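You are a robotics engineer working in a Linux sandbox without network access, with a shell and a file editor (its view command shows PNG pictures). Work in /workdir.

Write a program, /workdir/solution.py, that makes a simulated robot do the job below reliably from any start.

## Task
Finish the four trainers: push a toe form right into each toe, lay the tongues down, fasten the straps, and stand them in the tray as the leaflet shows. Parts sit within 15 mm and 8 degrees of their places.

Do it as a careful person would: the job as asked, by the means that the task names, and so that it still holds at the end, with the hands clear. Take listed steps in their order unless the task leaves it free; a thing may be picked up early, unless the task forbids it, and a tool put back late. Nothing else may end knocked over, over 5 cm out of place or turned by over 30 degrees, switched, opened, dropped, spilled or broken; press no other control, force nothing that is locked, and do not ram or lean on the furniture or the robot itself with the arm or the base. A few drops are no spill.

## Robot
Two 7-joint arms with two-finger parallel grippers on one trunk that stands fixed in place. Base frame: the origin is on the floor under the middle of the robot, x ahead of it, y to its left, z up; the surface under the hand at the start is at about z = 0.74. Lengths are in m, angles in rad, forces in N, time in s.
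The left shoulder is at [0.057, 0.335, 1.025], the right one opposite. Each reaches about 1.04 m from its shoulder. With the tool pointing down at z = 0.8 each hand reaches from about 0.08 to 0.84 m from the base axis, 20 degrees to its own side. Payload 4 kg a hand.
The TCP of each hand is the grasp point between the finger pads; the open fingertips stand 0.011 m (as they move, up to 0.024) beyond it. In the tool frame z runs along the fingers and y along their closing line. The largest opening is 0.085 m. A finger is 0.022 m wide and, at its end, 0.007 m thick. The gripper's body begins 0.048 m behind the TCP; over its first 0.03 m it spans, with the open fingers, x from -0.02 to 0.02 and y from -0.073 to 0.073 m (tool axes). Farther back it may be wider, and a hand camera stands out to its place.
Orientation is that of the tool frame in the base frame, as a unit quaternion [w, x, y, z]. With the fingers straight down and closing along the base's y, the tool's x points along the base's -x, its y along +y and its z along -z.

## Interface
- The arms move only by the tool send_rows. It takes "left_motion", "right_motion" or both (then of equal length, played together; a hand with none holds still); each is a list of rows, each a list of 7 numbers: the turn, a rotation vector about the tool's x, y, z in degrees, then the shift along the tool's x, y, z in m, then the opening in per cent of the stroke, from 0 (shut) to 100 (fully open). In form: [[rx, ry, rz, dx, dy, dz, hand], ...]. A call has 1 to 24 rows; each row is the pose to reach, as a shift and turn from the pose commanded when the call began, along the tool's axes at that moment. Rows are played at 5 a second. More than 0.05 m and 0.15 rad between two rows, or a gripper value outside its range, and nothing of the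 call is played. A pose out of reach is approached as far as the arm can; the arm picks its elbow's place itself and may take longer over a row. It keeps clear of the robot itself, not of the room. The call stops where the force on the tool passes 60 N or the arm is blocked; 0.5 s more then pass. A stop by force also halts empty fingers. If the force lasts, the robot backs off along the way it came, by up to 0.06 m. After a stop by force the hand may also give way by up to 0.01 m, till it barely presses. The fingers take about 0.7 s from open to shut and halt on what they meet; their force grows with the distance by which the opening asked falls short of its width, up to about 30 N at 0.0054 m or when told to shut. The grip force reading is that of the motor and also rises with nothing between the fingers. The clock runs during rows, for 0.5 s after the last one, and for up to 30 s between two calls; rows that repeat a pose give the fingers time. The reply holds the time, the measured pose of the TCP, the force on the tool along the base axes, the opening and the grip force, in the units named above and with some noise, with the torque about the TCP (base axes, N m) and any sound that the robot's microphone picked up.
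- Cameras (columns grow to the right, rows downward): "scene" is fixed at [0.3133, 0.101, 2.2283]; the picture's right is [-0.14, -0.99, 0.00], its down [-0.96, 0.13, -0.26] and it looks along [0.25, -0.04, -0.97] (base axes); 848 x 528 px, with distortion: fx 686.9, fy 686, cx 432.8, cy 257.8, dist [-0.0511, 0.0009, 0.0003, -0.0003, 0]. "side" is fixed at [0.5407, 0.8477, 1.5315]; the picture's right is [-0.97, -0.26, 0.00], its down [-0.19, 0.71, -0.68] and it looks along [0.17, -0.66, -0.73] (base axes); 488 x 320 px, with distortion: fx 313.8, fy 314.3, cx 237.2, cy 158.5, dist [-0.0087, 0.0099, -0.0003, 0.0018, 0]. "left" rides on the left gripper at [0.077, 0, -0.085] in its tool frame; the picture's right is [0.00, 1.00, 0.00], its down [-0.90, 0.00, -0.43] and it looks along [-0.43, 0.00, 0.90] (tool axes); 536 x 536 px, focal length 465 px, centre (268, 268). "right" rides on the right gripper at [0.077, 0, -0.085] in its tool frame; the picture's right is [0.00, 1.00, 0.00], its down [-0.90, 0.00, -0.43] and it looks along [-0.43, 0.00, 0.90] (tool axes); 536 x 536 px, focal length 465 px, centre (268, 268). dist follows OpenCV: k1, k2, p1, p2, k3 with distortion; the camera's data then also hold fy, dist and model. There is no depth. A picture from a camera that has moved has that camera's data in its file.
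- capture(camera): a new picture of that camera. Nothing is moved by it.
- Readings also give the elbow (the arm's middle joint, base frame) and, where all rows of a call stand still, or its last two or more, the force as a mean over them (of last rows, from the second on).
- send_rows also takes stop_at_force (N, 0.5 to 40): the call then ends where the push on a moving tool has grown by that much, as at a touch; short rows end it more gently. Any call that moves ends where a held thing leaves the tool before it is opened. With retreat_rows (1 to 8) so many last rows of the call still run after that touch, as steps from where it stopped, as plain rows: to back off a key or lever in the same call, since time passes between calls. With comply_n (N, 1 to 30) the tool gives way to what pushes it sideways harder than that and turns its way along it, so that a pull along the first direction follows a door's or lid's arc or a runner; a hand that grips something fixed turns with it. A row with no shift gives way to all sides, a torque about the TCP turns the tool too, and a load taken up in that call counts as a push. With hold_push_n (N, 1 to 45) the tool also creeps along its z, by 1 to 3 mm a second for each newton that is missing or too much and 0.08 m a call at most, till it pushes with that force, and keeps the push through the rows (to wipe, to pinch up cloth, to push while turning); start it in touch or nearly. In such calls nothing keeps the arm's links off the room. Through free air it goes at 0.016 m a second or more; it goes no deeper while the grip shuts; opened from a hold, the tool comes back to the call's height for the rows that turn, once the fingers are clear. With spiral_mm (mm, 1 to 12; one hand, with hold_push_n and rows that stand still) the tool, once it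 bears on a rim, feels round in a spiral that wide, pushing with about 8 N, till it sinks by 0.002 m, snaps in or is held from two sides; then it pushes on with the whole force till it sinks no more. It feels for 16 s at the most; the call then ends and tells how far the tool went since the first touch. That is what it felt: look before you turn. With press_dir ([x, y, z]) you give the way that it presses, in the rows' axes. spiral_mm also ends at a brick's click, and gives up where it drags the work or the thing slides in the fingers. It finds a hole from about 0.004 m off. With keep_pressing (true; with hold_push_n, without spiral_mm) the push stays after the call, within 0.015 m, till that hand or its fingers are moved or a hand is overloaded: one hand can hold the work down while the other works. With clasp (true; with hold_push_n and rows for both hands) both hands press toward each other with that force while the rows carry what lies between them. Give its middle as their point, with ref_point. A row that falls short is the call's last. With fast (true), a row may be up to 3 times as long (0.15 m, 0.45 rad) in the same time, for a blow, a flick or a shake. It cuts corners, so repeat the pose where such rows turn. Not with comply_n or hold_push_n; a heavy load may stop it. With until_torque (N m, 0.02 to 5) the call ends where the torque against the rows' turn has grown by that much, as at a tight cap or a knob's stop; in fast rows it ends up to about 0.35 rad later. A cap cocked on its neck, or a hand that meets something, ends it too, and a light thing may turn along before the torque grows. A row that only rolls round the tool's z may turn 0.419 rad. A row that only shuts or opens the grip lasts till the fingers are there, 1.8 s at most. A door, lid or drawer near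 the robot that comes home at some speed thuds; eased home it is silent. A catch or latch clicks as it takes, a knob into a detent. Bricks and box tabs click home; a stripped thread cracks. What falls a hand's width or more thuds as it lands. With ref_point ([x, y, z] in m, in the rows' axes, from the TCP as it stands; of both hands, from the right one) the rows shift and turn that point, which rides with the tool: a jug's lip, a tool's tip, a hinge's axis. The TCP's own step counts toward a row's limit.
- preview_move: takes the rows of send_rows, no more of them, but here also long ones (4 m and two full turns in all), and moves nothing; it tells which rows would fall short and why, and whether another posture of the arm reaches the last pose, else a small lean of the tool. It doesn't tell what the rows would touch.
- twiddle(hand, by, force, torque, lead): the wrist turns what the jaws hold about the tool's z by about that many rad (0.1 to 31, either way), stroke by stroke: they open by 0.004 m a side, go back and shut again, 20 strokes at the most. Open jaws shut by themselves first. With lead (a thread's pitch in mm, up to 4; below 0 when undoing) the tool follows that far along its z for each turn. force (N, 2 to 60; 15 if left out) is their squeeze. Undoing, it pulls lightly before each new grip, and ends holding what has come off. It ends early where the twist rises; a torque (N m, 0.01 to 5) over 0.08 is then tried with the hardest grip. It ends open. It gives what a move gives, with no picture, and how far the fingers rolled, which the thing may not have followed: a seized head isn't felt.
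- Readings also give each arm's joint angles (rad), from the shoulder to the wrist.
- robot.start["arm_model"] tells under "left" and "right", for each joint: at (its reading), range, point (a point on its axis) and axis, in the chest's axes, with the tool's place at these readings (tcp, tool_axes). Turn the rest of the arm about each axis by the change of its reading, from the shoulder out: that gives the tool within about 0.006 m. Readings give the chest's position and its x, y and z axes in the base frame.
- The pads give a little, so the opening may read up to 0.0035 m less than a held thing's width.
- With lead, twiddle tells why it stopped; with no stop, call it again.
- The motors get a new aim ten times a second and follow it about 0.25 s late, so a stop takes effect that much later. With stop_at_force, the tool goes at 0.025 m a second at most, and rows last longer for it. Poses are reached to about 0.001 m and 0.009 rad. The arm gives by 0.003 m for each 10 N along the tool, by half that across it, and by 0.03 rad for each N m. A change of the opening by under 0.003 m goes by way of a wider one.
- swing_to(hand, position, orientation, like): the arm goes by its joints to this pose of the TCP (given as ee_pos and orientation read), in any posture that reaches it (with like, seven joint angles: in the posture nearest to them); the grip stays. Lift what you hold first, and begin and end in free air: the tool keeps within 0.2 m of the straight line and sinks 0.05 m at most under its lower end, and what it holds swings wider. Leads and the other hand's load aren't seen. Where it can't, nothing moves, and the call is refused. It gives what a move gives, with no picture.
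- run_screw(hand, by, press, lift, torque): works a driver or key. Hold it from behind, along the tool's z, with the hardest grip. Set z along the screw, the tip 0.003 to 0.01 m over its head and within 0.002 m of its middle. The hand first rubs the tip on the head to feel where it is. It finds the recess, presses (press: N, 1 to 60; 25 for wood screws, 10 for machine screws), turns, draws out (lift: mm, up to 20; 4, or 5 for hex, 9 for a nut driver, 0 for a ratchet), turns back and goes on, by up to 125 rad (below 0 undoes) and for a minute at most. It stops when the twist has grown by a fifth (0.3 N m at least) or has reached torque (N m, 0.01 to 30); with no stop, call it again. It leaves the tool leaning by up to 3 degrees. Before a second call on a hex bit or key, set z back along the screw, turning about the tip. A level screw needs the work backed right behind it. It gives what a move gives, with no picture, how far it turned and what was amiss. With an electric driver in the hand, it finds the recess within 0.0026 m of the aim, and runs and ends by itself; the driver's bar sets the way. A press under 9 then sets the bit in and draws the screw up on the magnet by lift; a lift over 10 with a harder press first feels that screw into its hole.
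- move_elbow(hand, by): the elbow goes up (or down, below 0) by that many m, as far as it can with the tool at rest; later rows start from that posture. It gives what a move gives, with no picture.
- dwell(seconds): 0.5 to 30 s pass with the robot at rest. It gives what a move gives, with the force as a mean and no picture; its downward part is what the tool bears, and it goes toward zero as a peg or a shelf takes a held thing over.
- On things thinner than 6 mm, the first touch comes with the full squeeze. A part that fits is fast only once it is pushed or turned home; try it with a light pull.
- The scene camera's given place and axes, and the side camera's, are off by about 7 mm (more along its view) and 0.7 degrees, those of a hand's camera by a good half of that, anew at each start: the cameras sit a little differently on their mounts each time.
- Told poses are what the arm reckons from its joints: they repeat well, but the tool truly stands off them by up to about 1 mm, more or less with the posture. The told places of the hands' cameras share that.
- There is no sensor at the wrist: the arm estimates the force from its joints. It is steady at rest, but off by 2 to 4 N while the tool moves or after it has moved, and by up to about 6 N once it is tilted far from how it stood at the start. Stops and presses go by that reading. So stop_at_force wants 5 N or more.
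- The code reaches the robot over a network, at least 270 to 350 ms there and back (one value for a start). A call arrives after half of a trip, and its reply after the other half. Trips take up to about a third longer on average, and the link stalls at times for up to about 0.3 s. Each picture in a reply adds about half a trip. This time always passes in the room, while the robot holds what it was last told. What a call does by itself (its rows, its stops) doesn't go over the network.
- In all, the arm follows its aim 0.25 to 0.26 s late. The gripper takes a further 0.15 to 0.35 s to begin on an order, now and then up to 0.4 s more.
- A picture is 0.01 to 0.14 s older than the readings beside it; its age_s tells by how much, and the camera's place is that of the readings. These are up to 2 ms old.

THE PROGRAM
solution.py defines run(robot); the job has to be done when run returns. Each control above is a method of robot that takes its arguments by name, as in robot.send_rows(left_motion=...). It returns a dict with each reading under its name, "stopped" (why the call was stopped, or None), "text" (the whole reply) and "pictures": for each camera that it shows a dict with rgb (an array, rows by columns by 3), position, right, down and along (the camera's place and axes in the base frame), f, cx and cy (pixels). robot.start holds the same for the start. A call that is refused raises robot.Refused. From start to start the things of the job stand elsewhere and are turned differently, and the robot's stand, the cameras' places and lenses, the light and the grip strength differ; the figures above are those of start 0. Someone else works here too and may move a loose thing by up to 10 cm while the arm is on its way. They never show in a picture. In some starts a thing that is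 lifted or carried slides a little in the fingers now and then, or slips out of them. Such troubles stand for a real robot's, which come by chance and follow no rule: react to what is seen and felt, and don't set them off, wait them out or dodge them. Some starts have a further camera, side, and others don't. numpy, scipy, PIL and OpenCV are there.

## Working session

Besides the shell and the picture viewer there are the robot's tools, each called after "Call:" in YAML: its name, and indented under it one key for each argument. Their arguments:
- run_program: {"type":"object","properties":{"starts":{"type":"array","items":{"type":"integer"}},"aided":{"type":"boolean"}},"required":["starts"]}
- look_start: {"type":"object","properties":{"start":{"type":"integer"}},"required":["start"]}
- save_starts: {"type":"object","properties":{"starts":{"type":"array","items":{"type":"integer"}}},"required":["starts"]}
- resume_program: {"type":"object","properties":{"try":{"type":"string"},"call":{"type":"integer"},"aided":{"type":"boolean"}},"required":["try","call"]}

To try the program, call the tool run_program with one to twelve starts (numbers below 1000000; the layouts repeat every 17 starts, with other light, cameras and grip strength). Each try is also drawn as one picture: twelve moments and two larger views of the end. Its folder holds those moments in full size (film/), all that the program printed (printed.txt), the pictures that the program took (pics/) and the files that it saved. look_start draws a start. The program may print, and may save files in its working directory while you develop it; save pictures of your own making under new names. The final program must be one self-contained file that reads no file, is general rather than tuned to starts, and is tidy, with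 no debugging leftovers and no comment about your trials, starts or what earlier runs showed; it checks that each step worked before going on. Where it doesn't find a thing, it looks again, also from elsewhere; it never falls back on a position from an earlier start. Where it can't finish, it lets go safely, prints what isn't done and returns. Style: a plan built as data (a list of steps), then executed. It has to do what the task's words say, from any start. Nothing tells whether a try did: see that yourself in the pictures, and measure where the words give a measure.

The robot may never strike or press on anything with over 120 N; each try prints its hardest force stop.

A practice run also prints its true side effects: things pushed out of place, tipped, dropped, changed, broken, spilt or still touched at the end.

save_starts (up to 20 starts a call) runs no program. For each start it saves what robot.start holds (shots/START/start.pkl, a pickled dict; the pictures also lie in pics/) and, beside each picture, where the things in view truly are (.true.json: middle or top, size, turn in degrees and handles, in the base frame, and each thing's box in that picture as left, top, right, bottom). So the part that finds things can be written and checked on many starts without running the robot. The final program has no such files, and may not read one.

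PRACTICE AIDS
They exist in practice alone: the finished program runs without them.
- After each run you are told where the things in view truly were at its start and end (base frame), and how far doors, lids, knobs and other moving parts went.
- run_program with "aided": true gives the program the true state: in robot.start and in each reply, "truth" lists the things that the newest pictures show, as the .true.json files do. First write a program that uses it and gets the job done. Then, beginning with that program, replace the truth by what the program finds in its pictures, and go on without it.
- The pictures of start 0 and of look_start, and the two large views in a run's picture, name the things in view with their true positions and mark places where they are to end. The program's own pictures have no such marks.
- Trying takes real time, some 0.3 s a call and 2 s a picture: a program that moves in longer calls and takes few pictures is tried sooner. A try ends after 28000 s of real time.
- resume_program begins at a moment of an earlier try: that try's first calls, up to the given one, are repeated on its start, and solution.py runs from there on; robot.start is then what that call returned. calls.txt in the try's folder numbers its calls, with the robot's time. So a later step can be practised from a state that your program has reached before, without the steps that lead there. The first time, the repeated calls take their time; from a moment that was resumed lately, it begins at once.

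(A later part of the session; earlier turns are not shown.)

```bash
cd /workdir && cat src/4_*.py src/5_*.py
```

```text
# -------------------------------------------------------------------------------------- arms

class Arm:
    """Kinematics of one arm. Joint angles are in radians, a row for each of several postures."""

    def __init__(self, start, side):
        model = start["arm_model"][side]
        chest = pose(start["chest position"], np.array(start["chest axes"]).T)
        self.at, (self.low, self.high) = np.array(model["at"]), np.array(model["range"]).T
        self.points = carry(chest, model["point"])
        self.axes = np.array(model["axis"]) @ chest[:3, :3].T
        self.axes /= np.linalg.norm(self.axes, axis=1, keepdims=True)
        self.tool = chest @ pose(model["tcp"], np.array(model["tool_axes"]).T)
        self.screws = np.zeros((7, 4, 4))
        self.screws[:, :3, :3] = np.cross(np.eye(3), self.axes[:, None])
        self.screws[:, :3, 3] = np.cross(self.points, self.axes)
        (self.upright,), (joints,), (axes,) = self.forward(np.zeros((1, 7)))
        self.senses = np.sign(axes[range(7), [2, 1, 2, 1, 2, 1, 2]])
        self.shoulder = np.r_[joints[0, :2], joints[1, 2]]
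        self.upper, self.fore, self.wrist = np.diff([*joints[[1, 3, 5], 2], self.upright[2, 3]])
        self.reach = self.upper + self.fore - 0.007

    def forward(self, angles):
        change = (angles - self.at)[..., None, None]
        links = (np.eye(4) + np.sin(change) * self.screws
                 + (1 - np.cos(change)) * (self.screws @ self.screws))
        frames = np.stack(list(itertools.accumulate(links.swapaxes(0, 1), np.matmul)), 1)
        joints = (frames[..., :3, :3] @ self.points[..., None])[..., 0] + frames[..., :3, 3]
        axes = (frames[..., :3, :3] @ self.axes[..., None])[..., 0]
        return frames[:, -1] @ self.tool, joints, axes

    def toward(self, angles, goal, rounds):
        """Least change of the joints that brings the tool to a pose, and what is still amiss."""
        for _ in range(rounds):
            tool, joints, axes = self.forward(angles)
            error = np.hstack([goal[:3, 3] - tool[:, :3, 3],
                               0.15 * np.cross(tool[:, :3, :3], goal[None, :3, :3], axis=1).sum(2)])
            slopes = np.dstack([np.cross(axes, tool[:, None, :3, 3] - joints), 0.3 * axes])
            gram = slopes.swapaxes(1, 2) @ slopes + 5e-5 * np.eye(6)
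            change = (slopes @ np.linalg.solve(gram, error[..., None]))[..., 0]
            change /= np.maximum(1, np.abs(change).max(1, keepdims=True) / 0.2)
            angles = np.clip(angles + change, self.low, self.high)
        return angles, np.linalg.norm(error, axis=1)

    def wrist_offset(self, tool):
        return tool[:3, 3] - self.wrist * tool[:3, 2] - self.shoulder

    def reaches(self, tool):
        return 0.30 < np.linalg.norm(self.wrist_offset(tool)) <= self.reach

    def drawn_in(self, tool, spare=0.002):
        """The pose, moved level toward the shoulder if it is out of reach."""
        offset = self.wrist_offset(tool)
        most = math.sqrt(max((self.reach - spare) ** 2 - offset[2] ** 2, 0))
        return shifted(tool, *offset[:2] * min(0, most / np.linalg.norm(offset[:2]) - 1))

    def bearing(self, place):
        return math.degrees(math.atan2(place[1] - self.shoulder[1], place[0] - self.shoulder[0]))

    def postures(self, tool):
        """Postures for a pose, with the elbow swung to several places and the wrist either way."""
        offset = self.wrist_offset(tool)
        distance = np.linalg.norm(offset)
        ahead = offset / distance
        aside = np.cross((0, 0, 1), ahead) / np.linalg.norm(ahead[:2])
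        along = (self.upper ** 2 - self.fore ** 2 + distance ** 2) / (2 * distance)
        out = math.sqrt(max(self.upper ** 2 - along ** 2, 1e-4))

        def point_at(frame, direction, sign=None):
            x, y, z = frame.T @ direction
            sign = sign or math.copysign(1, x)
            twist, bend = math.atan2(sign * y, sign * x), sign * math.atan2(math.hypot(x, y), z)
            return [twist, bend], frame @ Rotation.from_euler("ZY", (twist, bend)).as_matrix()

        seeds = []
        for swing, sign in itertools.product(np.radians([0, 12, -12, 25, -25, 45, -45]), (1, -1)):
            elbow = along * ahead + out * (math.cos(swing) * np.cross(ahead, aside)
                                           + math.sin(swing) * aside)
            shoulder_angles, frame = point_at(np.eye(3), elbow)
            elbow_angles, frame = point_at(frame, offset - elbow, 1)
            wrist_angles, frame = point_at(frame, tool[:3, 2], sign)
            spin = math.radians(heading(frame.T @ tool[:3, :3] @ self.upright[:3, :3].T))
            seeds.append(self.senses * (shoulder_angles + elbow_angles + wrist_angles + [spin]))
        angles, error = self.toward(np.clip(seeds, self.low, self.high), tool, 8)
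        return angles[error < 0.0005]

    def follow(self, angles, path):
        """Joint angles (posture, step, joint) along a path, for the postures that can keep to it."""
        trail, worst = [angles], np.zeros(len(angles))
        for goal in path:
            angles, error = self.toward(angles, goal, 3)
            trail.append(angles)
            worst = np.maximum(worst, error)
        return np.stack(trail, 1)[worst < 0.001]


class Hand:
    """One arm with its gripper and camera, as the robot's controls drive them."""

    def __init__(self, robot, side):
        self.robot, self.side, self.arm = robot, side, Arm(robot.start, side)
        self.mount = CAMERA_MOUNT
        self.rest = pose(self.arm.shoulder + (0.38, 0, 0.07), aim(pitch=10))
        self.load = self.grip = None  # the held thing, posed in the tool frame, and how it is held
        self.read(robot.start)
        self.asked_pose, self.asked_gap = self.pose, self.gap

    def read(self, reply):
        """Take in the readings. A form tapers, so the opening tells how far it has slid down."""
        w, x, y, z = reply[f"{self.side}_orientation"]
        tool = pose(reply[f"{self.side}_ee_pos"], Rotation.from_quat((x, y, z, w)).as_matrix())
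        gap = float(np.clip(reply[f"{self.side}_finger_gap"], 0, FULL_GAP))
        if isinstance(self.load, Form) and abs(gap - self.gap) < 0.012:
            upward = (tool[2, :3] + self.pose[2, :3]) / 2
            self.load.pose = shifted(self.load.pose, *upward * (gap - self.gap) / FORM_TAPER)
        self.pose, self.gap, self.angles = tool, gap, np.array(reply[f"{self.side}_joint angles"])

    def move(self, goals, step=0.03, touch=None):
        """Go through the poses. False if the tool was stopped, as by a touch of that force."""
        path = subdivided(self.asked_pose, goals, step, min(7.5, 600 * step))
        options = {"stop_at_force": touch} if touch else {}
        for first in range(0, len(path), 24):
            part = path[first:first + 24]
            rows = [np.r_[Rotation.from_matrix(change[:3, :3]).as_rotvec(degrees=True),
                          change[:3, 3], 100 * self.asked_gap / FULL_GAP].tolist()
                    for change in inverse(self.asked_pose) @ np.array(part)]
            reply = self.robot.send_rows(**{f"{self.side}_motion": rows}, **options)
            self.read(reply)
            if reply["stopped"] or "out of reach" in reply["text"]:
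                self.asked_pose = self.pose
                if reply["stopped"] or math.dist(self.pose[:3, 3], part[-1][:3, 3]) > 0.003:
                    return False
            else:
                self.asked_pose = part[-1]
        return True

    def must_move(self, goals, step=0.03, touch=None):
        if not self.move(goals, step, touch):
            raise Setback(f"the {self.side} hand was stopped on its way")

    def set_gap(self, gap):
        gap = min(gap, FULL_GAP)
        if abs(gap - self.asked_gap) > 0.001:
            self.asked_gap = gap
            self.move([self.asked_pose] * 3)

    def swing(self, goal, posture):
        x, y, z, w = Rotation.from_matrix(goal[:3, :3]).as_quat().tolist()
        try:
            reply = self.robot.swing_to(hand=self.side, position=goal[:3, 3].tolist(),
                                        orientation=[w, x, y, z], like=posture.tolist())
        except self.robot.Refused:
            return False
        self.read(reply)
        self.asked_pose = self.pose if reply["stopped"] else goal
        return not reply["stopped"]

    def capture(self):
        return self.robot.capture(camera=self.side)["pictures"][self.side]

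    def picture(self):
        return Picture(self.capture(), self.mount, self.gap)

    def take(self, thing, grip):
        self.set_gap(0)
        self.load, self.grip = replace(thing, pose=inverse(grip.tool)), grip

    def feel_hold(self):
        if abs(self.gap - self.grip.width) > min(0.005 + 0.1 * self.grip.width, 0.6 * self.grip.width):
            raise Setback(f"the {self.side} hand has no proper hold")

    def held(self):
        """The held thing where it is now, in a list that is empty if there is none."""
        return [replace(self.load, pose=self.pose @ self.load.pose)] if self.load else []


# ---------------------------------------------------------------------------------- planning

SAFE_Z = TABLE_Z + 0.215
WALL_GAP = 0.012  # beyond the table's sides everything counts as wall
LEAST_ROOM = 0.002
AMPLE_ROOM = 0.012
STRAP_GIVE = mm(0, 0, 0, 4, 0, 0)  # the hand's sides may brush the strap of the shoe they work on


@dataclass
class Leg:
    goals: list
    gap: float
    work: Thing = None  # what the fingers, but not the rest of the hand, may touch
    load: Thing = None  # what is carried clear of everything, posed in the tool frame


@dataclass
class Motion:
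    cost: float
    hand: Hand
    legs: list
    purpose: object = None
    entry: np.ndarray = None
    posture: np.ndarray = None


@lru_cache(maxsize=None)
def hand_shape(gap):
    boxes = hand_boxes(gap)
    outline = corners(boxes).reshape(-1, 3)
    return np.float32(boxes), np.vstack([outline, outline * (1, -1, 1)])


def distance_to_boxes(tools, boxes, cloud):
    local = np.float32((cloud - tools[:, None, :3, 3]) @ tools[:, :3, :3]).reshape(-1, 3)
    local[:, 1] = np.abs(local[:, 1])
    low, high = boxes[:, ::2], boxes[:, 1::2]
    near = local[np.all((local > low.min(0) - AMPLE_ROOM) & (local < high.max(0) + AMPLE_ROOM), 1)]
    outside = np.maximum(0, np.maximum(low - near[:, None], near[:, None] - high))
    return math.sqrt((outside ** 2).sum(2).min(initial=AMPLE_ROOM ** 2))


class Planner:
    """Chooses among motions, given the things that they have to keep clear of."""

    def __init__(self, table, things):
        self.right, self.left = table.right - WALL_GAP, table.left + WALL_GAP
        self.cloud = np.vstack([np.zeros((1, 3))] + [thing.cloud() for thing in things])
        self.tree = cKDTree(self.cloud)

    def wall_room(self, points):
        return min(points[..., 1].min() - self.right, self.left - points[..., 1].max())

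    def room_for(self, points):
        nearest = self.tree.query(points.reshape(-1, 3), distance_upper_bound=0.02)[0].min()
        return min(nearest - 0.003, self.wall_room(points), AMPLE_ROOM)

    def room(self, tools, leg):
        tools = np.array(tools)
        boxes, outline = hand_shape(leg.gap)

        def swept(points):
            return points @ tools[:, :3, :3].swapaxes(1, 2) + tools[:, None, :3, 3]

        points = swept(outline)
        low, high = points.min((0, 1)) - AMPLE_ROOM, points.max((0, 1)) + AMPLE_ROOM
        if points[..., 2].min() < TABLE_Z + 0.001 or self.wall_room(points) < LEAST_ROOM:
            return 0
        if leg.work and distance_to_boxes(tools, boxes[3:] - STRAP_GIVE, leg.work.cloud()) == 0:
            return 0
        near = self.cloud[np.all((self.cloud > low) & (self.cloud < high), 1)]
        room = min(self.wall_room(points), distance_to_boxes(tools, boxes, near))
        if leg.load and room >= LEAST_ROOM:
            room = min(room, self.room_for(swept(leg.load.cloud()[::2])))
        return room

    def raised(self, hand, tool, leg):
        """The pose, lifted over everything on the table and kept well off the walls."""
        points = carry(tool, np.vstack([hand_shape(leg.gap)[1]]
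                                       + ([leg.load.cloud()] if leg.load else [])))
        aside = (max(0, self.right + 0.03 - points[:, 1].min())
                 + min(0, self.left - 0.03 - points[:, 1].max()))
        rise = max(0, SAFE_Z - points[:, 2].min())
        return hand.arm.drawn_in(shifted(tool, 0, aside, rise), 0.012)

    def strain(self, arm, trails):
        """How unwelcome each trail of joint angles is; infinite where the arm would not fit."""
        joints = arm.forward(trails.reshape(-1, 7))[1].reshape(*trails.shape, 3)
        ys = joints[:, :, [3, 5], 1]
        wall = np.minimum(ys - self.right, self.left - ys).min((1, 2)) - 0.058
        slack = np.minimum(trails - arm.low, arm.high - trails).min(1)
        fastest = np.abs(np.diff(trails, axis=1)).max((1, 2), initial=0)
        cost = (4 * (np.maximum(0, 0.45 - slack) ** 2).sum(1) + 3 * ramp(wall, 0.04, 0) ** 2
                + 10 * np.maximum(0, fastest - 0.25)
                + (trails ** 2).mean(1) @ (0.03, 0, 0.1, 0, 0.15, 0, 0.03))
        fits = (wall > 0) & (slack.min(1) > 0.06) & (joints[:, :, 3, 2].min(1) > SAFE_Z + 0.05)
        return np.where(fits, cost, np.inf)

    def posture_for(self, hand, entry, path):
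        """The best posture in which to begin a path, with its cost."""
        trails = hand.arm.follow(hand.arm.postures(entry), path)
        if not len(trails):
            return math.inf, None
        costs = self.strain(hand.arm, trails)
        choice = (costs + 0.02 * ((trails[:, 0] - hand.angles) ** 2).sum(1)).argmin()
        return costs[choice], trails[choice, 0]

    def swing_is_clear(self, hand, posture):
        trail = np.linspace(hand.angles, posture, 16)[1:]
        return (self.room(hand.arm.forward(trail)[0], Leg([], hand.gap, load=hand.load)) > 0
                and np.isfinite(self.strain(hand.arm, trail[None, 2:])[0]))

    def low_way(self, motion):
        """A way to a motion's start that keeps the held thing low, if the arm can go it."""
        hand, goals = motion.hand, [goal for leg in motion.legs for goal in leg.goals]
        start, leg = hand.asked_pose, Leg([], hand.gap, load=hand.load)
        for top in start[2, 3] + np.arange(0, 0.16, 0.03):
            ends = [shifted(tool, z=max(0, top - tool[2, 3])) for tool in (start, goals[0])]
            way = [hand.arm.drawn_in(tool) for tool in subdivided(start, ends + goals[:1], 0.025, 7)]
            if self.room(subdivided(start, way, 0.012, 5), leg) > 0.008:
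                trails = hand.arm.follow(hand.angles[None], subdivided(start, way + goals, 0.03))
                if len(trails) and self.strain(hand.arm, trails)[0] < 4:
                    return way
        return None

    def rough_cost(self, motion):
        """The cost as far as the given poses alone tell it."""
        arm = motion.hand.arm
        if not all(arm.reaches(goal) for leg in motion.legs for goal in leg.goals):
            return math.inf
        return motion.cost + self.crowding((leg.goals, leg) for leg in motion.legs)

    def crowding(self, stretches):
        least = AMPLE_ROOM
        for tools, leg in stretches:
            least = min(least, self.room(tools, leg))
            if least < LEAST_ROOM:
                return math.inf
        return 3 * ramp(least, AMPLE_ROOM, LEAST_ROOM) ** 2

    def complete(self, motion):
        """The motion with its way in from above, a last leg back up, its posture and full cost."""
        hand, first, last = motion.hand, motion.legs[0], motion.legs[-1]
        entry = self.raised(hand, first.goals[0], first)
        legs = motion.legs + [replace(last, goals=[self.raised(hand, last.goals[-1], last)])]
        starts = [entry] + [leg.goals[-1] for leg in legs]
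        cost = motion.cost + self.crowding((subdivided(start, leg.goals, 0.012, 5), leg)
                                           for start, leg in zip(starts, legs))
        if math.isinf(cost):
            return replace(motion, cost=cost)
        path = subdivided(entry, [goal for leg in legs for goal in leg.goals], 0.03)
        strain, posture = self.posture_for(hand, entry, path)
        return replace(motion, cost=cost + strain, legs=legs, entry=entry, posture=posture)

    def ranked(self, motions):
        """The feasible motions, roughly the cheapest first; each is worked out only when due."""
        queue = [(motion.cost, number, 0, motion) for number, motion in enumerate(motions)]
        heapq.heapify(queue)
        while queue:
            cost, number, stage, motion = heapq.heappop(queue)
            if stage == 2:
                yield motion
                continue
            if stage == 0:
                cost = self.rough_cost(motion)
            else:
                motion = self.complete(motion)
                cost = motion.cost - 0.3
            if math.isfinite(cost):
                heapq.heappush(queue, (cost, number, stage + 1, motion))

    def best(self, motions):
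        return next(self.ranked(motions), None)
```

```bash
cd /workdir && cat src/6_*.py src/7_*.py src/9_*.py
```

```text
# --------------------------------------------------------------------- families of motions

@dataclass
class Grip:
    cost: float
    tool: np.ndarray  # in the thing's frame
    opening: float
    width: float


def fingertips(place, rotation, gap=0.0):
    """The tool pose that has its fingertips at a place given in millimetres."""
    return pose(mm(*place) - finger_reach(gap) * rotation[:, 2], rotation)


def low_grip(cost, x, rotation, opening, width):
    """A grip across a form at x, with the lower fingertip just above what the form lies on."""
    tool = fingertips((x, 0, 0), rotation, width)
    lowest = min(carry(tool, corners(hand_boxes(gap)[0:1])[0] * (1, side, 1))[:, 2].min()
                 for gap in (opening, width) for side in (1, -1))
    return Grip(cost, shifted(tool, z=0.0025 - lowest), opening, width)


def waist_grip(cost, x, pitch, roll=0, spin=0):
    """A form's sides are parallel only round its middle; the pads' lowest corners go to x."""
    ahead = 11 * math.cos(math.radians(pitch)) * np.sign(pitch)
    return low_grip(cost, x + ahead, aim(0, pitch, roll, spin), 0.074, WAIST)


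# Only a form that is held by its tail, from behind, can be led under a shoe's vamp.
TAIL_GRIPS = [low_grip(cost, -38, aim(pitch=pitch), 0.064, TAIL) for cost, pitch in ((0, 46), (1, 42))]
NOMINAL_HOLD = Form(inverse(TAIL_GRIPS[0].tool))
CARRY_GRIPS = [waist_grip((roll / 7) ** 2 + (pitch / 45) ** 2 + abs(x - 2) / 20, x, pitch, roll, spin)
               for x in (2, -4, 11) for pitch in range(-60, 61, 10) for spin in (0, 180)
               for roll in (0, 5, -5, 9, -9)]
SHOE_GRIPS = [Grip(((pitch - 5) / 20) ** 2, fingertips((-32, 0, 53), aim(0, pitch, 0, spin), 0.085),
                   0.085, 0.073)
              for pitch in range(-35, 36, 5) for spin in (0, 180)]
COLLAR_GRIPS = [Grip(2 + (pitch / 25) ** 2,
                     fingertips((-52, 25 * side, 64), aim(10 * side, pitch, 0, spin), 0.008),
                     0.028, 0.008)
                for side in (1, -1) for pitch in range(-30, 41, 10) for spin in (0, 180)]


def motion(cost, hand, legs, purpose=None):
    """A candidate motion; it costs more the farther the camera is turned round to the robot."""
    tool = legs[0].goals[-1]
    twist = wrapped(heading(tool) - hand.arm.bearing(tool[:3, 3]))
    return Motion(cost + (twist / 150) ** 2, hand, legs, purpose)


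def over(hand, tool, height):
    return hand.arm.drawn_in(shifted(tool, z=height))


def looks(hand, spot, height, table):
    """Camera poses that show a spot from that height over the table, steeply if possible."""
    for slant, yaw in itertools.product((8, 16, 24, 32, 40), (0, hand.arm.bearing(spot))):
        rotation = aim(yaw, 25.5 + slant)
        back = turn("z", yaw)[:, 0] * (TABLE_Z + height - spot[2]) * math.tan(math.radians(slant))
        x, y = spot[:2] - back[:2]
        if hand.load:
            y -= math.copysign(0.36 * (height - 0.05), y)
        camera = (x, np.clip(y, table.right + 0.1, table.left - 0.1), TABLE_Z + height)
        tool = pose(camera - rotation @ CAMERA_MOUNT[:3, 3], rotation)
        leg = Leg([tool], hand.gap if hand.load else FULL_GAP, load=hand.load)
        yield Motion(slant / 10 + abs(yaw) / 60, hand, [leg])


def label_looks(hand, tray, distance):
    spot = carry(tray.pose, (-TRAY_HALF[0], 0, 0.01))
    for slant, yaw in itertools.product((35, 28), (0, 20, -20, 35, -35)):
        rotation = aim(heading(tray.pose) + yaw, slant + 14)
        camera = spot - aim(heading(tray.pose) + yaw, slant)[:, 2] * (distance + 0.1)
        tool = pose(camera - rotation @ CAMERA_MOUNT[:3, 3], rotation)
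        yield Motion((35 - slant) / 10 + abs(yaw) / 40, hand, [Leg([tool], FULL_GAP)])


def picks(hand, form, grips):
    for grip in grips:
        tool = form.pose @ grip.tool
        if hand.arm.reaches(tool):
            load = replace(form, pose=inverse(grip.tool))
            yield motion(grip.cost, hand, [Leg([over(hand, tool, 0.05)], grip.opening, form),
                                           Leg([tool], grip.opening, form),
                                           Leg([over(hand, tool, 0.05)], grip.width),
                                           Leg([over(hand, tool, 0.08)], grip.width, load=load)],
                         grip)


def set_downs(hand, load, width, spots):
    for cost, spot in spots:
        tool = spot @ inverse(load.pose)
        yield motion(cost, hand, [Leg([over(hand, tool, 0.035)], width, load=load),
                                  Leg([tool], width),
                                  Leg([tool, over(hand, tool, 0.05)], width + 0.014)], spot)


def slides(form):
    """How a form can be pushed about: (spot and direction of the push, the poses it passes)."""
    rim = [(-57, 0, 0), (51, 0, 180)] + [
        (x, side * y, -side * way) for side in (1, -1) for x, y, way in
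        ((-54, 13, 50), (-44, 18, 75), (-28, 22, 85), (0, 26, 90), (28, 23, 100), (38, 19, 115),
         (45, 12, 135))]
    for (x, y, way), count in itertools.product(rim, (2, 4, 6, 8)):
        push = turn("z", way)[:, 0]
        swing = (x * push[1] - y * push[0]) / FORM_SPREAD ** 2
        advance = 10 / (1 + (FORM_SPREAD * swing) ** 2)
        stride = level(*mm(*push[:2]) * advance, math.degrees(swing * advance))
        yield level(*mm(x, y), way), list(itertools.accumulate([form.pose] + [stride] * count,
                                                               np.matmul))


def nudges(hand, spot, trail):
    """Shut fingers push at a spot on a form, so that it passes through the trail of poses."""
    bearing = hand.arm.bearing(trail[0][:3, 3])
    push = (trail[0] @ spot)[:3, 0]
    cost = len(trail) / 10 + 8 * ramp(spot[0, 3], 0.025, 0.045)  # fingers slip off the round nose
    for pitch, yaw in itertools.product((14, 20, 26, 32, 38, 45, 54), (0, 20, -20, 40, -40)):
        rotation = aim(bearing + yaw, pitch)
        height = 4 + 11 * math.sin(math.radians(pitch))
        bulk = np.abs(push @ rotation) @ (11, 7, 0)

        def at(frame, standoff):
            return fingertips(1000 * carry(frame @ spot, mm(-bulk - standoff, 0, height)), rotation)

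        begin, end = at(trail[0], 8), at(trail[-1], 8)
        if push @ rotation[:, 2] > -0.1 and hand.arm.reaches(end):
            yield motion(cost + (pitch / 50) ** 2 + abs(yaw) / 80, hand,
                         [Leg([over(hand, begin, 0.05)], 0), Leg([begin], 0),
                          Leg([at(frame, 0) for frame in trail], 0),
                          Leg([end, over(hand, end, 0.05)], 0)], trail[-1])


def insertions(hand, shoe, load):
    """Lead a form nose first down between the collars and under the vamp, then let go of it."""
    def nose_at(x, z, dip):
        nose = pose(mm(x, 0, z), turn("y", dip))
        return shoe.pose @ nose @ pose(mm(-57.5, 0, 0)) @ inverse(load.pose)

    for cost, dip in ((0, 60), (0.5, 58), (1.5, 56)):
        *hover, down = (nose_at((86 - z) / math.tan(math.radians(dip)) - 27, z, dip)
                        for z in (135, 105, 37))
        inward = [nose_at(*point) for point in ((6, 28, 57), (18, 26, 46), (32, 25, 36), (38, 25, 33))]
        yield motion(cost, hand, [Leg(hover, TAIL, shoe, load), Leg([down], TAIL, shoe),
                                  Leg(inward, TAIL, shoe),
                                  Leg([inward[-1] @ pose((0, 0, -0.05))], TAIL + 0.009, shoe)])


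def strokes(hand, shoe, after, cost, lead, stroke, leave):
    """Shut fingers come in, work on a shoe and leave; points are (x, y, z, rotation)."""
    def leg(points, work):
        return Leg([shoe.pose @ fingertips(point[:3], point[3]) for point in points], 0, work)

    return motion(cost, hand, [leg(lead, shoe), leg(stroke, after), leg(leave, after)])


def form_pushes(hand, shoe):
    """The stroke runs on past the toe's depth, since the shoe gives way a little."""
    behind = np.clip(-22 - (shoe.shortfall or math.inf), -73, -60)
    for pitch in (0, 6, -6, 12):
        lean = aim(pitch=pitch)
        yield strokes(hand, shoe, shoe, abs(pitch) / 6, [(behind, 0, 122, lean)],
                      [(behind, 0, 56, lean), (behind + 15, 0, 50, lean), (2, 0, 50, lean)],
                      [(-15, 0, 52, lean), (-25, 0, 125, lean)])


def tongue_strokes(hand, shoe):
    for pitch, roll in itertools.product((10, 0, 20, 30), (0, 12, -12)):
        lean = aim(0, pitch, roll)
        path = [(62, 128), (35, 128), (15, 124), (0, 118), (-10, 112), (-14, 106), (-14, 100)]
        yield strokes(hand, shoe, replace(shoe, tongue_down=True),
                      abs(pitch - 10) / 10 + abs(roll) / 8, [(62, 0, 165, lean)],
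                      [(x, 0, z, lean) for x, z in path], [(-8, 0, 150, lean)])


def strap_strokes(hand, shoe):
    for pitch, roll in itertools.product((5, -5, 15, 25), (0, 12, 24, 34, -12)):
        def at(y, z, share):
            return 5, shoe.side * y, z, aim(0, pitch, shoe.side * roll * share)

        outside = 100 - max(roll, 0) / 4
        path = [(outside, 157, 1), (75, 148, 0.8), (55, 135, 0.5), (40, 122, 0.2), (28, 112, 0),
                (20, 105, 0), (18, 100, 0), (18, 87, 0)]
        yield strokes(hand, shoe, replace(shoe, strapped=True),
                      abs(pitch - 5) / 10 + abs(roll) / 20, [at(outside, 195, 1)],
                      [at(*point) for point in path], [at(18, 140, 0)])


def shoe_moves(hand, shoe, goal, grips, heights):
    """Grip a shoe, take it at one of the heights to a goal, turning either way, and let go."""
    shortest = wrapped(heading(goal) - heading(shoe.pose))
    swings = [shortest] + ([shortest - math.copysign(360, shortest)] if abs(shortest) > 100 else [])
    for grip, height, swing in itertools.product(grips, heights, swings):
        begin, end = shoe.pose @ grip.tool, goal @ grip.tool
        if not (hand.arm.reaches(begin) and hand.arm.reaches(end)):
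            continue
        shares = np.linspace(0, 1, 2 + int(abs(swing) / 20))
        way = [hand.arm.drawn_in(level(*(shoe.pose + share * (goal - shoe.pose))[:2, 3],
                                       heading(shoe.pose) + share * swing, TABLE_Z + height)
                                 @ grip.tool) for share in shares]
        clear = min(height, 0.035)
        load = replace(shoe, pose=inverse(grip.tool))
        yield motion(grip.cost + 10 * height + abs(swing) / 360, hand,
                     [Leg([over(hand, begin, 0.06)], grip.opening, shoe),
                      Leg([begin], grip.opening, shoe),
                      Leg([shifted(begin, z=clear), way[0]], grip.width),
                      Leg(way[1:], grip.width, load=load),
                      Leg([shifted(end, z=clear), end], grip.width),
                      Leg([end, over(hand, end, 0.06)], grip.opening, replace(shoe, pose=goal))],
                     (grip, goal))


# ------------------------------------------------------------------- what is on the table

# The leaflet's order of the bays, from the left as seen from the heel side.
BAY_ORDER = [("blue", -1), ("blue", 1), ("green", -1), ("green", 1)]
LEAST_LIKENESS = {Shoe: 0.62, Form: 0.70, Tray: 0.72}


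class Bench:
    """Where the things are believed to be. Forms that are in a shoe or a hand are not listed."""

    def __init__(self):
        self.table = self.tray = self.leaflet = None
        self.shoes, self.forms = [], []
        self.missing = set()  # things that were not where they were last seen

    def things(self, *but):
        return [thing for thing in (*self.shoes, *self.forms, self.tray, self.leaflet)
                if thing and thing not in but and thing not in self.missing]

    def loose(self, *but):
        return self.things(self.tray, self.leaflet, *but)

    def planner(self, *but):
        return Planner(self.table, self.things(*but))

    def discover(self, pictures):
        """Add what these pictures show and is not known yet. True once everything is found."""
        self.table = find_table(pictures)
        for picture in pictures:
            known = {(shoe.colour, shoe.side) for shoe in self.shoes}
            for shoe in find_shoes(picture, [Shoe(None, *kind) for kind in BAY_ORDER], self.shoes):
                if (shoe.colour, shoe.side) not in known:
                    known.add((shoe.colour, shoe.side))
                    self.shoes.append(shoe)
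        self.tray = self.tray or find_tray(pictures, self.shoes)
        for picture in pictures:
            self.forms += [form for form in find_forms(picture, self.tray, self.loose())
                           if self.table.bears(form.pose[None, :2, 3])]
        if self.tray:
            self.leaflet = find_leaflet(pictures, self.table, self.things(self.leaflet))
        return len(self.shoes) == len(BAY_ORDER) <= len(self.forms) and bool(self.tray)

    def track(self, picture, held):
        """Bring the things that a picture shows up to date, and return them."""
        seen = []
        for thing in (*self.loose(), self.tray):
            mask = picture.besides(self.loose(thing) + held)
            if picture.in_view(thing, picture.free if thing is self.tray else mask) < 0.6:
                continue
            fitted = fit(thing, [(picture, mask)], 0.032 if thing is self.tray else 0.004)[1]
            if likeness(fitted, picture, mask) > LEAST_LIKENESS[type(thing)]:
                thing.pose = fitted.pose
                self.missing.discard(thing)
                seen.append(thing)
            else:
                self.missing.add(thing)
        return seen + self.rediscover(picture, held)

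    def rediscover(self, picture, held):
        seen = []
        for thing in filter(self.missing.__contains__, (*self.shoes, *self.forms, self.tray)):
            others = self.loose() + held
            if isinstance(thing, Shoe):
                found = find_shoes(picture, [thing], others)
            elif isinstance(thing, Form):
                found = find_forms(picture, self.tray, others)
            else:
                found = list(filter(None, [find_tray([picture], others)]))
                found += [Tray(tray.pose @ level(0, 0, 180)) for tray in found]
            if found:
                thing.pose = min(found, key=lambda new: np.dot(apart(new.pose, thing.pose),
                                                               (1, 0.001))).pose
                self.missing.discard(thing)
                seen.append(thing)
        return seen


# ---------------------------------------------------------------------------------- the plan

@dataclass
class Step:
    words: str
    shoe: Shoe
    act: object
    is_done: object


def make_plan(worker):
    """The task's steps in its order, each for all the shoes."""
    shoes = sorted(worker.bench.shoes, key=lambda shoe: -shoe.pose[1, 3])

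    def stretch(shoe):
        hand = min(worker.hands, key=lambda hand: math.dist(hand.arm.shoulder, shoe.pose[:3, 3]))
        return math.dist(hand.arm.shoulder, worker.bay_of(shoe)[:3, 3])

    stages = [("toe form in the {}", shoes, worker.fill, lambda shoe: shoe.filled),
              ("tongue of the {} down", shoes, worker.lay_tongue, lambda shoe: shoe.tongue_down),
              ("strap of the {} fastened", shoes, worker.fasten_strap, lambda shoe: shoe.strapped),
              ("{} in its bay", sorted(shoes, key=stretch, reverse=True), worker.put_in_tray,
               worker.stands_in_bay)]
    return [Step(words.format(shoe), shoe, act, is_done)
            for words, order, act, is_done in stages for shoe in order]


def carry_out(worker, step, rounds=7):
    """Look, act and look again till the step is seen to be done."""
    for left in range(rounds, -1, -1):
        try:
            worker.inspect(step.shoe)
            if step.is_done(step.shoe):
                return True
            if left:
                step.act(step.shoe)
        except Setback as setback:
            print(f"{step.words}: {setback}")
            worker.recover()
    return False


def run(robot):
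    worker = Worker(robot)
    worker.survey()
    given_up = set()
    for step in make_plan(worker):
        if step.shoe in given_up or not carry_out(worker, step):
            given_up.add(step.shoe)
            print(f"not done: {step.words}")
    for hand in worker.hands:
        worker.retire(hand)
```

```bash
cd /workdir && cat src/8_*.py
```

```text
# ---------------------------------------------------------------------------------- the work

def require(chosen, what):
    if not chosen:
        raise Setback(f"found no way to {what}")
    return chosen


class Worker:
    def __init__(self, robot):
        self.hands = [Hand(robot, side) for side in HANDS]
        self.tries = Counter()
        self.bench = Bench()
        self.bench.table = Table(0.0, *(hand.arm.shoulder[1] * 1.4 for hand in self.hands[::-1]))

    # Getting about

    def rise(self, hand):
        goal = self.bench.planner().raised(hand, hand.asked_pose, Leg([], hand.gap, load=hand.load))
        rise = goal[2, 3] - hand.pose[2, 3]
        if rise > 0.01:
            hand.must_move([over(hand, hand.asked_pose, rise), goal], 0.02)

    def travel(self, hand, goal, posture):
        planner = self.bench.planner()
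        self.rise(hand)
        if planner.swing_is_clear(hand, posture) and hand.swing(goal, posture):
            return
        resting = planner.posture_for(hand, hand.rest, [])[1]
        if not (planner.swing_is_clear(hand, resting) and hand.swing(hand.rest, resting)):
            hand.must_move([pose(hand.rest[:3, 3], hand.asked_pose[:3, :3])])
            hand.swing(hand.rest, resting)
        if not (planner.swing_is_clear(hand, posture) and hand.swing(goal, posture)):
            hand.must_move([goal])

    def retire(self, hand):
        if math.dist(hand.pose[:3, 3], hand.rest[:3, 3]) > 0.02:
            self.travel(hand, hand.rest, self.bench.planner().posture_for(hand, hand.rest, [])[1])

    def begin(self, chosen, what):
        """Take the hand to the start of a motion, with the other hand out of its way."""
        hand = require(chosen, what).hand
        for other in self.hands:
            if other is not hand:
                self.retire(other)
        if not hand.load:
            self.rise(hand)
            hand.set_gap(chosen.legs[0].gap)
        if hand.load and (way := self.bench.planner().low_way(chosen)):
            hand.must_move(way)
        else:
            self.travel(hand, chosen.entry, chosen.posture)
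        return hand, [leg.goals for leg in chosen.legs]

    def best(self, family, thing, *details, hands=None):
        return self.bench.planner(thing).best(
            option for hand in hands or self.hands for option in family(hand, thing, *details))

    # Looking

    def face(self, spot, height, hands=None):
        holding = [hand for hand in self.hands if hand.load]
        options = [replace(option, cost=option.cost + 2 * abs(spot[1] - hand.pose[1, 3]))
                   for hand in hands or holding or self.hands
                   for option in looks(hand, np.asarray(spot), height, self.bench.table)]
        return self.begin(self.bench.planner().best(options), "look there")[0]

    def survey_spots(self, thorough):
        for hand in self.hands:
            y = hand.arm.shoulder[1]
            spots = [(0.76, 0.1), (0.78, y + 0.1), (0.72, y)]
            if thorough:
                spots = [(0.95, y - 0.1), (0.95, y + 0.25), (0.65, y + 0.3), (0.62, y - 0.1)]
            yield from ((hand, (*spot, TABLE_Z)) for spot in spots)

    def survey(self):
        """Calibrate the hand cameras and find the table and everything on it."""
        shots = []
        for thorough in (False, True):
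            shots += [(hand, self.face(spot, 0.55, [hand]).capture())
                      for hand, spot in self.survey_spots(thorough)]
            for hand in self.hands:
                hand.mount = calibrate_mount([shot for by, shot in shots if by is hand])
            if self.bench.discover([Picture(shot, by.mount, FULL_GAP) for by, shot in shots]):
                break
        if not self.bench.tray:
            raise Setback("the tray was not found")
        self.read_label()

    def read_label(self):
        """Turn the tray's frame round if the wall that faces the robot bears no label."""
        tray = self.bench.tray
        for distance in (0.30, 0.25, 0.35):
            hand = self.begin(self.bench.planner().best(
                option for hand in self.hands for option in label_looks(hand, tray, distance)),
                "read the tray's label")[0]
            contrast = label_contrast(hand.picture(), tray)
            if contrast and not 1.12 < contrast < 1.35:
                break
        if not contrast:
            raise Setback("the tray's wall could not be seen")
        if contrast < 1.22:
            tray.pose = tray.pose @ level(0, 0, 180)

    def show(self, spot, height):
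        hand = self.face(spot, height)
        picture = hand.picture()
        return picture, self.bench.track(picture, hand.held())

    def search(self, thing):
        """Look for a thing round where it was, then over the whole table."""
        spots = [spot for thorough in (False, True) for _, spot in self.survey_spots(thorough)]
        spots.sort(key=lambda spot: math.dist(spot, thing.pose[:3, 3]))
        if not any(thing in self.show(spot, 0.52)[1] for spot in [thing.pose[:3, 3], *spots]):
            self.bench.missing.discard(thing)
            if thing in self.bench.forms:
                self.bench.forms.remove(thing)
            raise Setback(f"the {thing} is nowhere to be seen")

    def look_at(self, thing):
        """A picture from right over a thing, with all poses brought up to date."""
        x, z, height = {Form: (0, 20, 0.34), Shoe: (-30, 55, 0.39), Tray: (0, 15, 0.55)}[type(thing)]
        for _ in range(3):
            for lost in list(self.bench.missing):
                if lost in self.bench.missing:
                    self.search(lost)
            before = thing.pose
            picture, seen = self.show(carry(before, mm(x, 0, z)), height)
            if thing not in seen:
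                self.bench.missing.add(thing)
            elif apart(before, thing.pose)[0] < 0.03:
                return picture
        raise Setback(f"lost sight of the {thing}")

    def inspect(self, shoe):
        """See how far the work on a shoe has come; a laid tongue hides the form."""
        picture = self.look_at(shoe)
        shoe.tongue_down, shoe.strapped = closures(picture, shoe)
        if shoe.shortfall is not None and not shoe.tongue_down:
            shoe.shortfall = form_shortfall(picture, shoe)

    def glance(self, hand, thing):
        """Make sure from close by that a thing is still where the hand is heading for it."""
        picture = hand.picture()
        mask = picture.besides(self.bench.loose(thing) + hand.held())
        if picture.in_view(thing, mask) > 0.15:
            distance, angle = apart(fit(thing, [(picture, mask)], 0.004, 0.001)[1].pose, thing.pose)
            if distance > 0.008 or angle > 7 or likeness(thing, picture, mask) < 0.35:
                raise Setback(f"the {thing} is not where it was")

    # Holding things

    def let_go(self, hand, opening):
        """Open the fingers; returns the thing, now believed to stand right below."""
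        (thing,), hand.load = hand.held(), None
        hand.set_gap(max(hand.gap + 0.01, opening))
        floor = TRAY_FLOOR if self.bench.tray.holds(thing.pose[:3, 3]) else 0
        resting = level(*thing.pose[:2, 3], heading(thing.pose), TABLE_Z + floor)
        if isinstance(thing, Form):
            self.bench.forms.append(thing)
        else:
            thing = next(shoe for shoe in self.bench.shoes if str(shoe) == str(thing))
        thing.pose = resting
        return thing

    def recover(self):
        """After a setback: put down gently what the hands still hold and bring them up."""
        for hand in self.hands:
            if hand.load:
                hand.move([hand.asked_pose] * 3)
            if isinstance(hand.load, Form) and hand.gap > 0.02:
                with suppress(Setback):
                    planner = self.bench.planner()
                    self.set_form_down(planner.best(
                        set_downs(hand, hand.load, hand.gap, self.tray_spots(planner, hand))))
            if hand.load:
                if hand.gap > 0.003:
                    drop = hand.held()[0].cloud()[:, 2].min() - TABLE_Z
                    hand.move([shifted(hand.asked_pose, z=-drop)], 0.005, touch=6)
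                self.bench.missing.add(self.let_go(hand, 0))
            with suppress(Setback):
                self.rise(hand)

    # Toe forms

    def pick_form(self, form, chosen):
        hand, (hover, down, lift, *_) = self.begin(chosen, "pick up a toe form")
        hand.must_move(hover)
        self.glance(hand, form)
        if not hand.move(down, 0.005, touch=8) and hand.pose[2, 3] > down[-1][2, 3] + 0.004:
            raise Setback("the fingers came down on something")
        hand.take(form, chosen.purpose)
        self.bench.forms.remove(form)
        hand.feel_hold()
        hand.must_move(lift, 0.012)
        hand.feel_hold()

    def set_form_down(self, chosen):
        hand, (hover, down, away, leave) = self.begin(chosen, "set the toe form down")
        hand.must_move(hover)
        hand.feel_hold()
        hand.move(down, 0.005, touch=6)
        self.let_go(hand, chosen.legs[2].gap)
        hand.must_move(away[1:], 0.012)
        hand.must_move(leave)

    def tray_spots(self, planner, user):
        """Free places in the tray for a form; cheap where the user can take it from behind."""
        spots = []
        for bay, x, yaw in itertools.product(range(4), (-0.05, 0, 0.05), range(0, 360, 15)):
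            form = Form(self.bench.tray.bay(bay) @ level(x, 0, yaw))
            if planner.room_for(form.cloud()) > 0.006:
                pick = planner.best(picks(user, form, TAIL_GRIPS[:1]))
                spots.append((pick.cost if pick else 7 + 10 * (form.pose[0, 3] - 0.6), form.pose))
        return spots

    def stage_form(self, form, user):
        """Move a form into the tray, turned for a better grip. False if it cannot be gripped."""
        planner = self.bench.planner(form)
        spots = self.tray_spots(planner, user)
        options = (option for hand in self.hands for option in picks(hand, form, CARRY_GRIPS))
        pairs = [(pick, planner.best(set_downs(pick.hand, pick.legs[-1].load, WAIST, spots)))
                 for pick in itertools.islice(planner.ranked(options), 12)]
        pairs = [(pick, down) for pick, down in pairs if down]
        if not pairs:
            return False
        pick, down = min(pairs, key=lambda pair: 2 * pair[0].cost + pair[1].cost)
        self.pick_form(form, pick)
        self.set_form_down(down)
        return True

    def plan_nudge(self, form, depth):
        """The first of so many pushes after which a form can be gripped, with the cost of it all."""
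        planner = self.bench.planner(form)
        hand = min(self.hands, key=lambda hand: math.dist(hand.arm.shoulder, form.pose[:3, 3]))
        room = min(planner.room_for(form.cloud()), 0.004)

        def onward(at, pushes):
            if not pushes:
                return planner.best(picks(hand, at, CARRY_GRIPS))
            options = []
            for spot, trail in slides(at):
                swept = np.vstack([Form(frame).cloud() for frame in trail[1:]])
                if (planner.room_for(swept) >= room and self.bench.table.bears(swept)
                        and (push := planner.best(nudges(hand, spot, trail)))
                        and (rest := onward(Form(trail[-1]), pushes - 1))):
                    options.append(replace(push, cost=0.5 * push.cost + rest.cost))
            return min(options, key=lambda option: option.cost, default=None)

        return onward(form, depth)

    def nudge_form(self, form, chosen):
        hand, (hover, down, push, away, leave) = self.begin(chosen, "get at a toe form")
        hand.must_move(hover)
        self.glance(hand, form)
        hand.must_move(down, 0.005, touch=8)
        if hand.move(push, 0.005, touch=8):
            form.pose = chosen.purpose
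            hand.must_move(away, 0.012)
            hand.must_move(leave)

    def fetch_form(self, hand, grips):
        """Get a form into the hand with one of the grips, turning or moving it first if need be."""
        def effort(form):
            planner = self.bench.planner(form)
            if planner.best(picks(hand, form, grips)):
                return self.tries[form] - 6
            if self.bench.tray.holds(form.pose[:3, 3]):
                return self.tries[form] - 4
            pick = planner.best(picks(hand, form, CARRY_GRIPS))
            other_side = abs(form.pose[1, 3] - hand.arm.shoulder[1]) > 0.35
            return self.tries[form] + (pick.cost / 4 if pick else 2) + 5 * other_side

        for _ in range(10):
            if not self.bench.forms:
                self.bench.forms.append(Form(self.bench.tray.pose))
                self.bench.missing.update(self.bench.forms)
            form = min(self.bench.forms, key=effort)
            self.tries[form] += 1
            self.look_at(form)
            pick = self.best(picks, form, grips, hands=[hand])
            if pick:
                return self.pick_form(form, pick)
            if not self.stage_form(form, hand):
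                nudge = self.plan_nudge(form, 1) or self.plan_nudge(form, 2)
                if nudge:
                    self.nudge_form(form, nudge)
        raise Setback("got no toe form into the hand")

    def put_form_in(self, shoe):
        hand = require(self.best(insertions, shoe, NOMINAL_HOLD), f"reach into the {shoe}").hand
        self.fetch_form(hand, [grip for grip in TAIL_GRIPS if self.best(
            insertions, shoe, Form(inverse(grip.tool)), hands=[hand])])
        planned = hand.load.pose
        _, (hover, *legs) = self.begin(self.best(insertions, shoe, hand.load, hands=[hand]),
                                       f"reach into the {shoe}")
        hand.must_move(hover[:1])
        self.glance(hand, shoe)
        hand.must_move(hover[1:], 0.012)
        hand.feel_hold()
        down, inward, away, _ = (goals @ planned @ inverse(hand.load.pose) for goals in legs)
        if not hand.move(down, 0.005, touch=8) and hand.pose[2, 3] > down[-1][2, 3] + 0.008:
            hand.move(hover[::-1], 0.008)
            raise Setback(f"the form did not go into the {shoe}")
        hand.move(inward, 0.005, touch=12)
        hand.load, shoe.shortfall = None, math.inf
        hand.set_gap(hand.gap + 0.009)
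        hand.must_move([hand.asked_pose @ inverse(inward[-1]) @ away[0]], 0.008)
        self.rise(hand)

    # Work on a shoe

    def stroke(self, shoe, family, force):
        hand, (lead, stroke, away, _) = self.begin(self.best(family, shoe), f"work on the {shoe}")
        hand.must_move(lead)
        self.glance(hand, shoe)
        hand.move(stroke, 0.005, touch=force)
        if math.dist(hand.pose[:3, 3], stroke[-1][:3, 3]) < 0.015:
            hand.must_move(away, 0.012)
        self.rise(hand)

    def fill(self, shoe):
        self.make_room(shoe)
        if shoe.shortfall is None:
            self.put_form_in(shoe)
        else:
            self.stroke(shoe, form_pushes, 9)

    def lay_tongue(self, shoe):
        self.make_room(shoe)
        self.stroke(shoe, tongue_strokes, 7)
        shoe.tongue_down = True

    def fasten_strap(self, shoe):
        self.make_room(shoe)
        self.stroke(shoe, strap_strokes, 9)
        shoe.strapped = True

    # Moving shoes

    def move_shoe(self, shoe, chosen):
        hand, (hover, down, lift, way, lower, away, leave) = self.begin(chosen, f"move the {shoe}")
        grip = chosen.purpose[0]
        hand.must_move(hover)
        self.glance(hand, shoe)
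        hand.must_move(down, 0.005, touch=12)
        hand.take(shoe, grip)
        for goals, step in ((lift, 0.012), (way + lower[:1], 0.015)):
            hand.feel_hold()
            hand.must_move(goals, step)
        hand.feel_hold()
        hand.move([shifted(lower[-1], z=-0.002)], 0.005, touch=7)
        self.let_go(hand, grip.opening)
        hand.must_move(away[1:], 0.012)
        hand.must_move(leave)

    def work_cost(self, planner, shoe):
        """The cost of the work that is left to do on a shoe where it stands."""
        families = [partial(insertions, load=NOMINAL_HOLD)] if shoe.shortfall is None else []
        families += [] if shoe.filled else [form_pushes]
        families += [] if shoe.tongue_down else [tongue_strokes]
        families += [] if shoe.strapped else [
            lambda hand, at: strap_strokes(hand, replace(at, tongue_down=True))]
        families += [lambda hand, at: shoe_moves(hand, replace(at, tongue_down=True, strapped=True),
                                                 at.pose, SHOE_GRIPS, [0.04])]
        worst = 0
        for family in families:
            chosen = planner.best(option for hand in self.hands for option in family(hand, shoe))
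            if not chosen:
                return math.inf
            worst = max(worst, chosen.cost)
        return worst

    def make_room(self, shoe):
        """Slide a shoe to a place nearby if the work cannot be done where it stands."""
        planner = self.bench.planner(shoe)
        if math.isfinite(self.work_cost(planner, shoe)):
            return
        yaw = heading(shoe.pose)
        changes = sorted((math.hypot(x, y, straighten * yaw) / 40, x, y, straighten)
                         for x in range(-120, 61, 20) for y in range(-90, 91, 15)
                         for straighten in (0, 0.5, 1))
        moves = []
        for cost, x, y, straighten in changes:
            there = replace(shoe, pose=level(*(shoe.pose[:2, 3] + mm(x, y)), yaw * (1 - straighten),
                                             TABLE_Z))
            if planner.room_for(there.cloud()) < 0.006 or not self.bench.table.bears(there.cloud()):
                continue
            cost += self.work_cost(planner, there)
            if math.isfinite(cost):
                move = (self.best(shoe_moves, shoe, there.pose, SHOE_GRIPS, (0.008, 0.04))
                        or self.best(shoe_moves, shoe, there.pose, COLLAR_GRIPS, (0,)))
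                moves += [(cost + move.cost, move)] if move else []
            if len(moves) == 15:
                break
        self.move_shoe(shoe, min(moves, key=lambda entry: entry[0], default=(0, None))[1])
        self.look_at(shoe)

    def bay_of(self, shoe):
        return self.bench.tray.bay(BAY_ORDER.index((shoe.colour, shoe.side)))

    def stands_in_bay(self, shoe):
        distance, angle = apart(shoe.pose, self.bay_of(shoe))
        return distance < 0.008 and angle < 4

    def plan_carry(self, shoe):
        """The move into the shoe's bay, or into another bay from which that one can be reached."""
        planner, goal = self.bench.planner(shoe), self.bay_of(shoe)

        def move(start, end):
            return planner.best(option for hand in self.hands for option in shoe_moves(
                hand, replace(shoe, pose=start), end, SHOE_GRIPS, (0.04, 0.125)))

        direct = move(shoe.pose, goal)
        if direct:
            return direct
        stops = [self.bench.tray.bay(bay) @ level(0, 0, yaw) for bay in range(4) for yaw in (0, 180)]
        relays = [(first.cost + second.cost, first) for stop in stops
                  if planner.room_for(replace(shoe, pose=shifted(stop, z=0.03)).cloud()) > 0
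                  and (first := move(shoe.pose, stop)) and (second := move(stop, goal))]
        return min(relays, key=lambda entry: entry[0], default=(0, None))[1]

    def put_in_tray(self, shoe):
        self.look_at(self.bench.tray)
        self.move_shoe(shoe, self.plan_carry(shoe))
```

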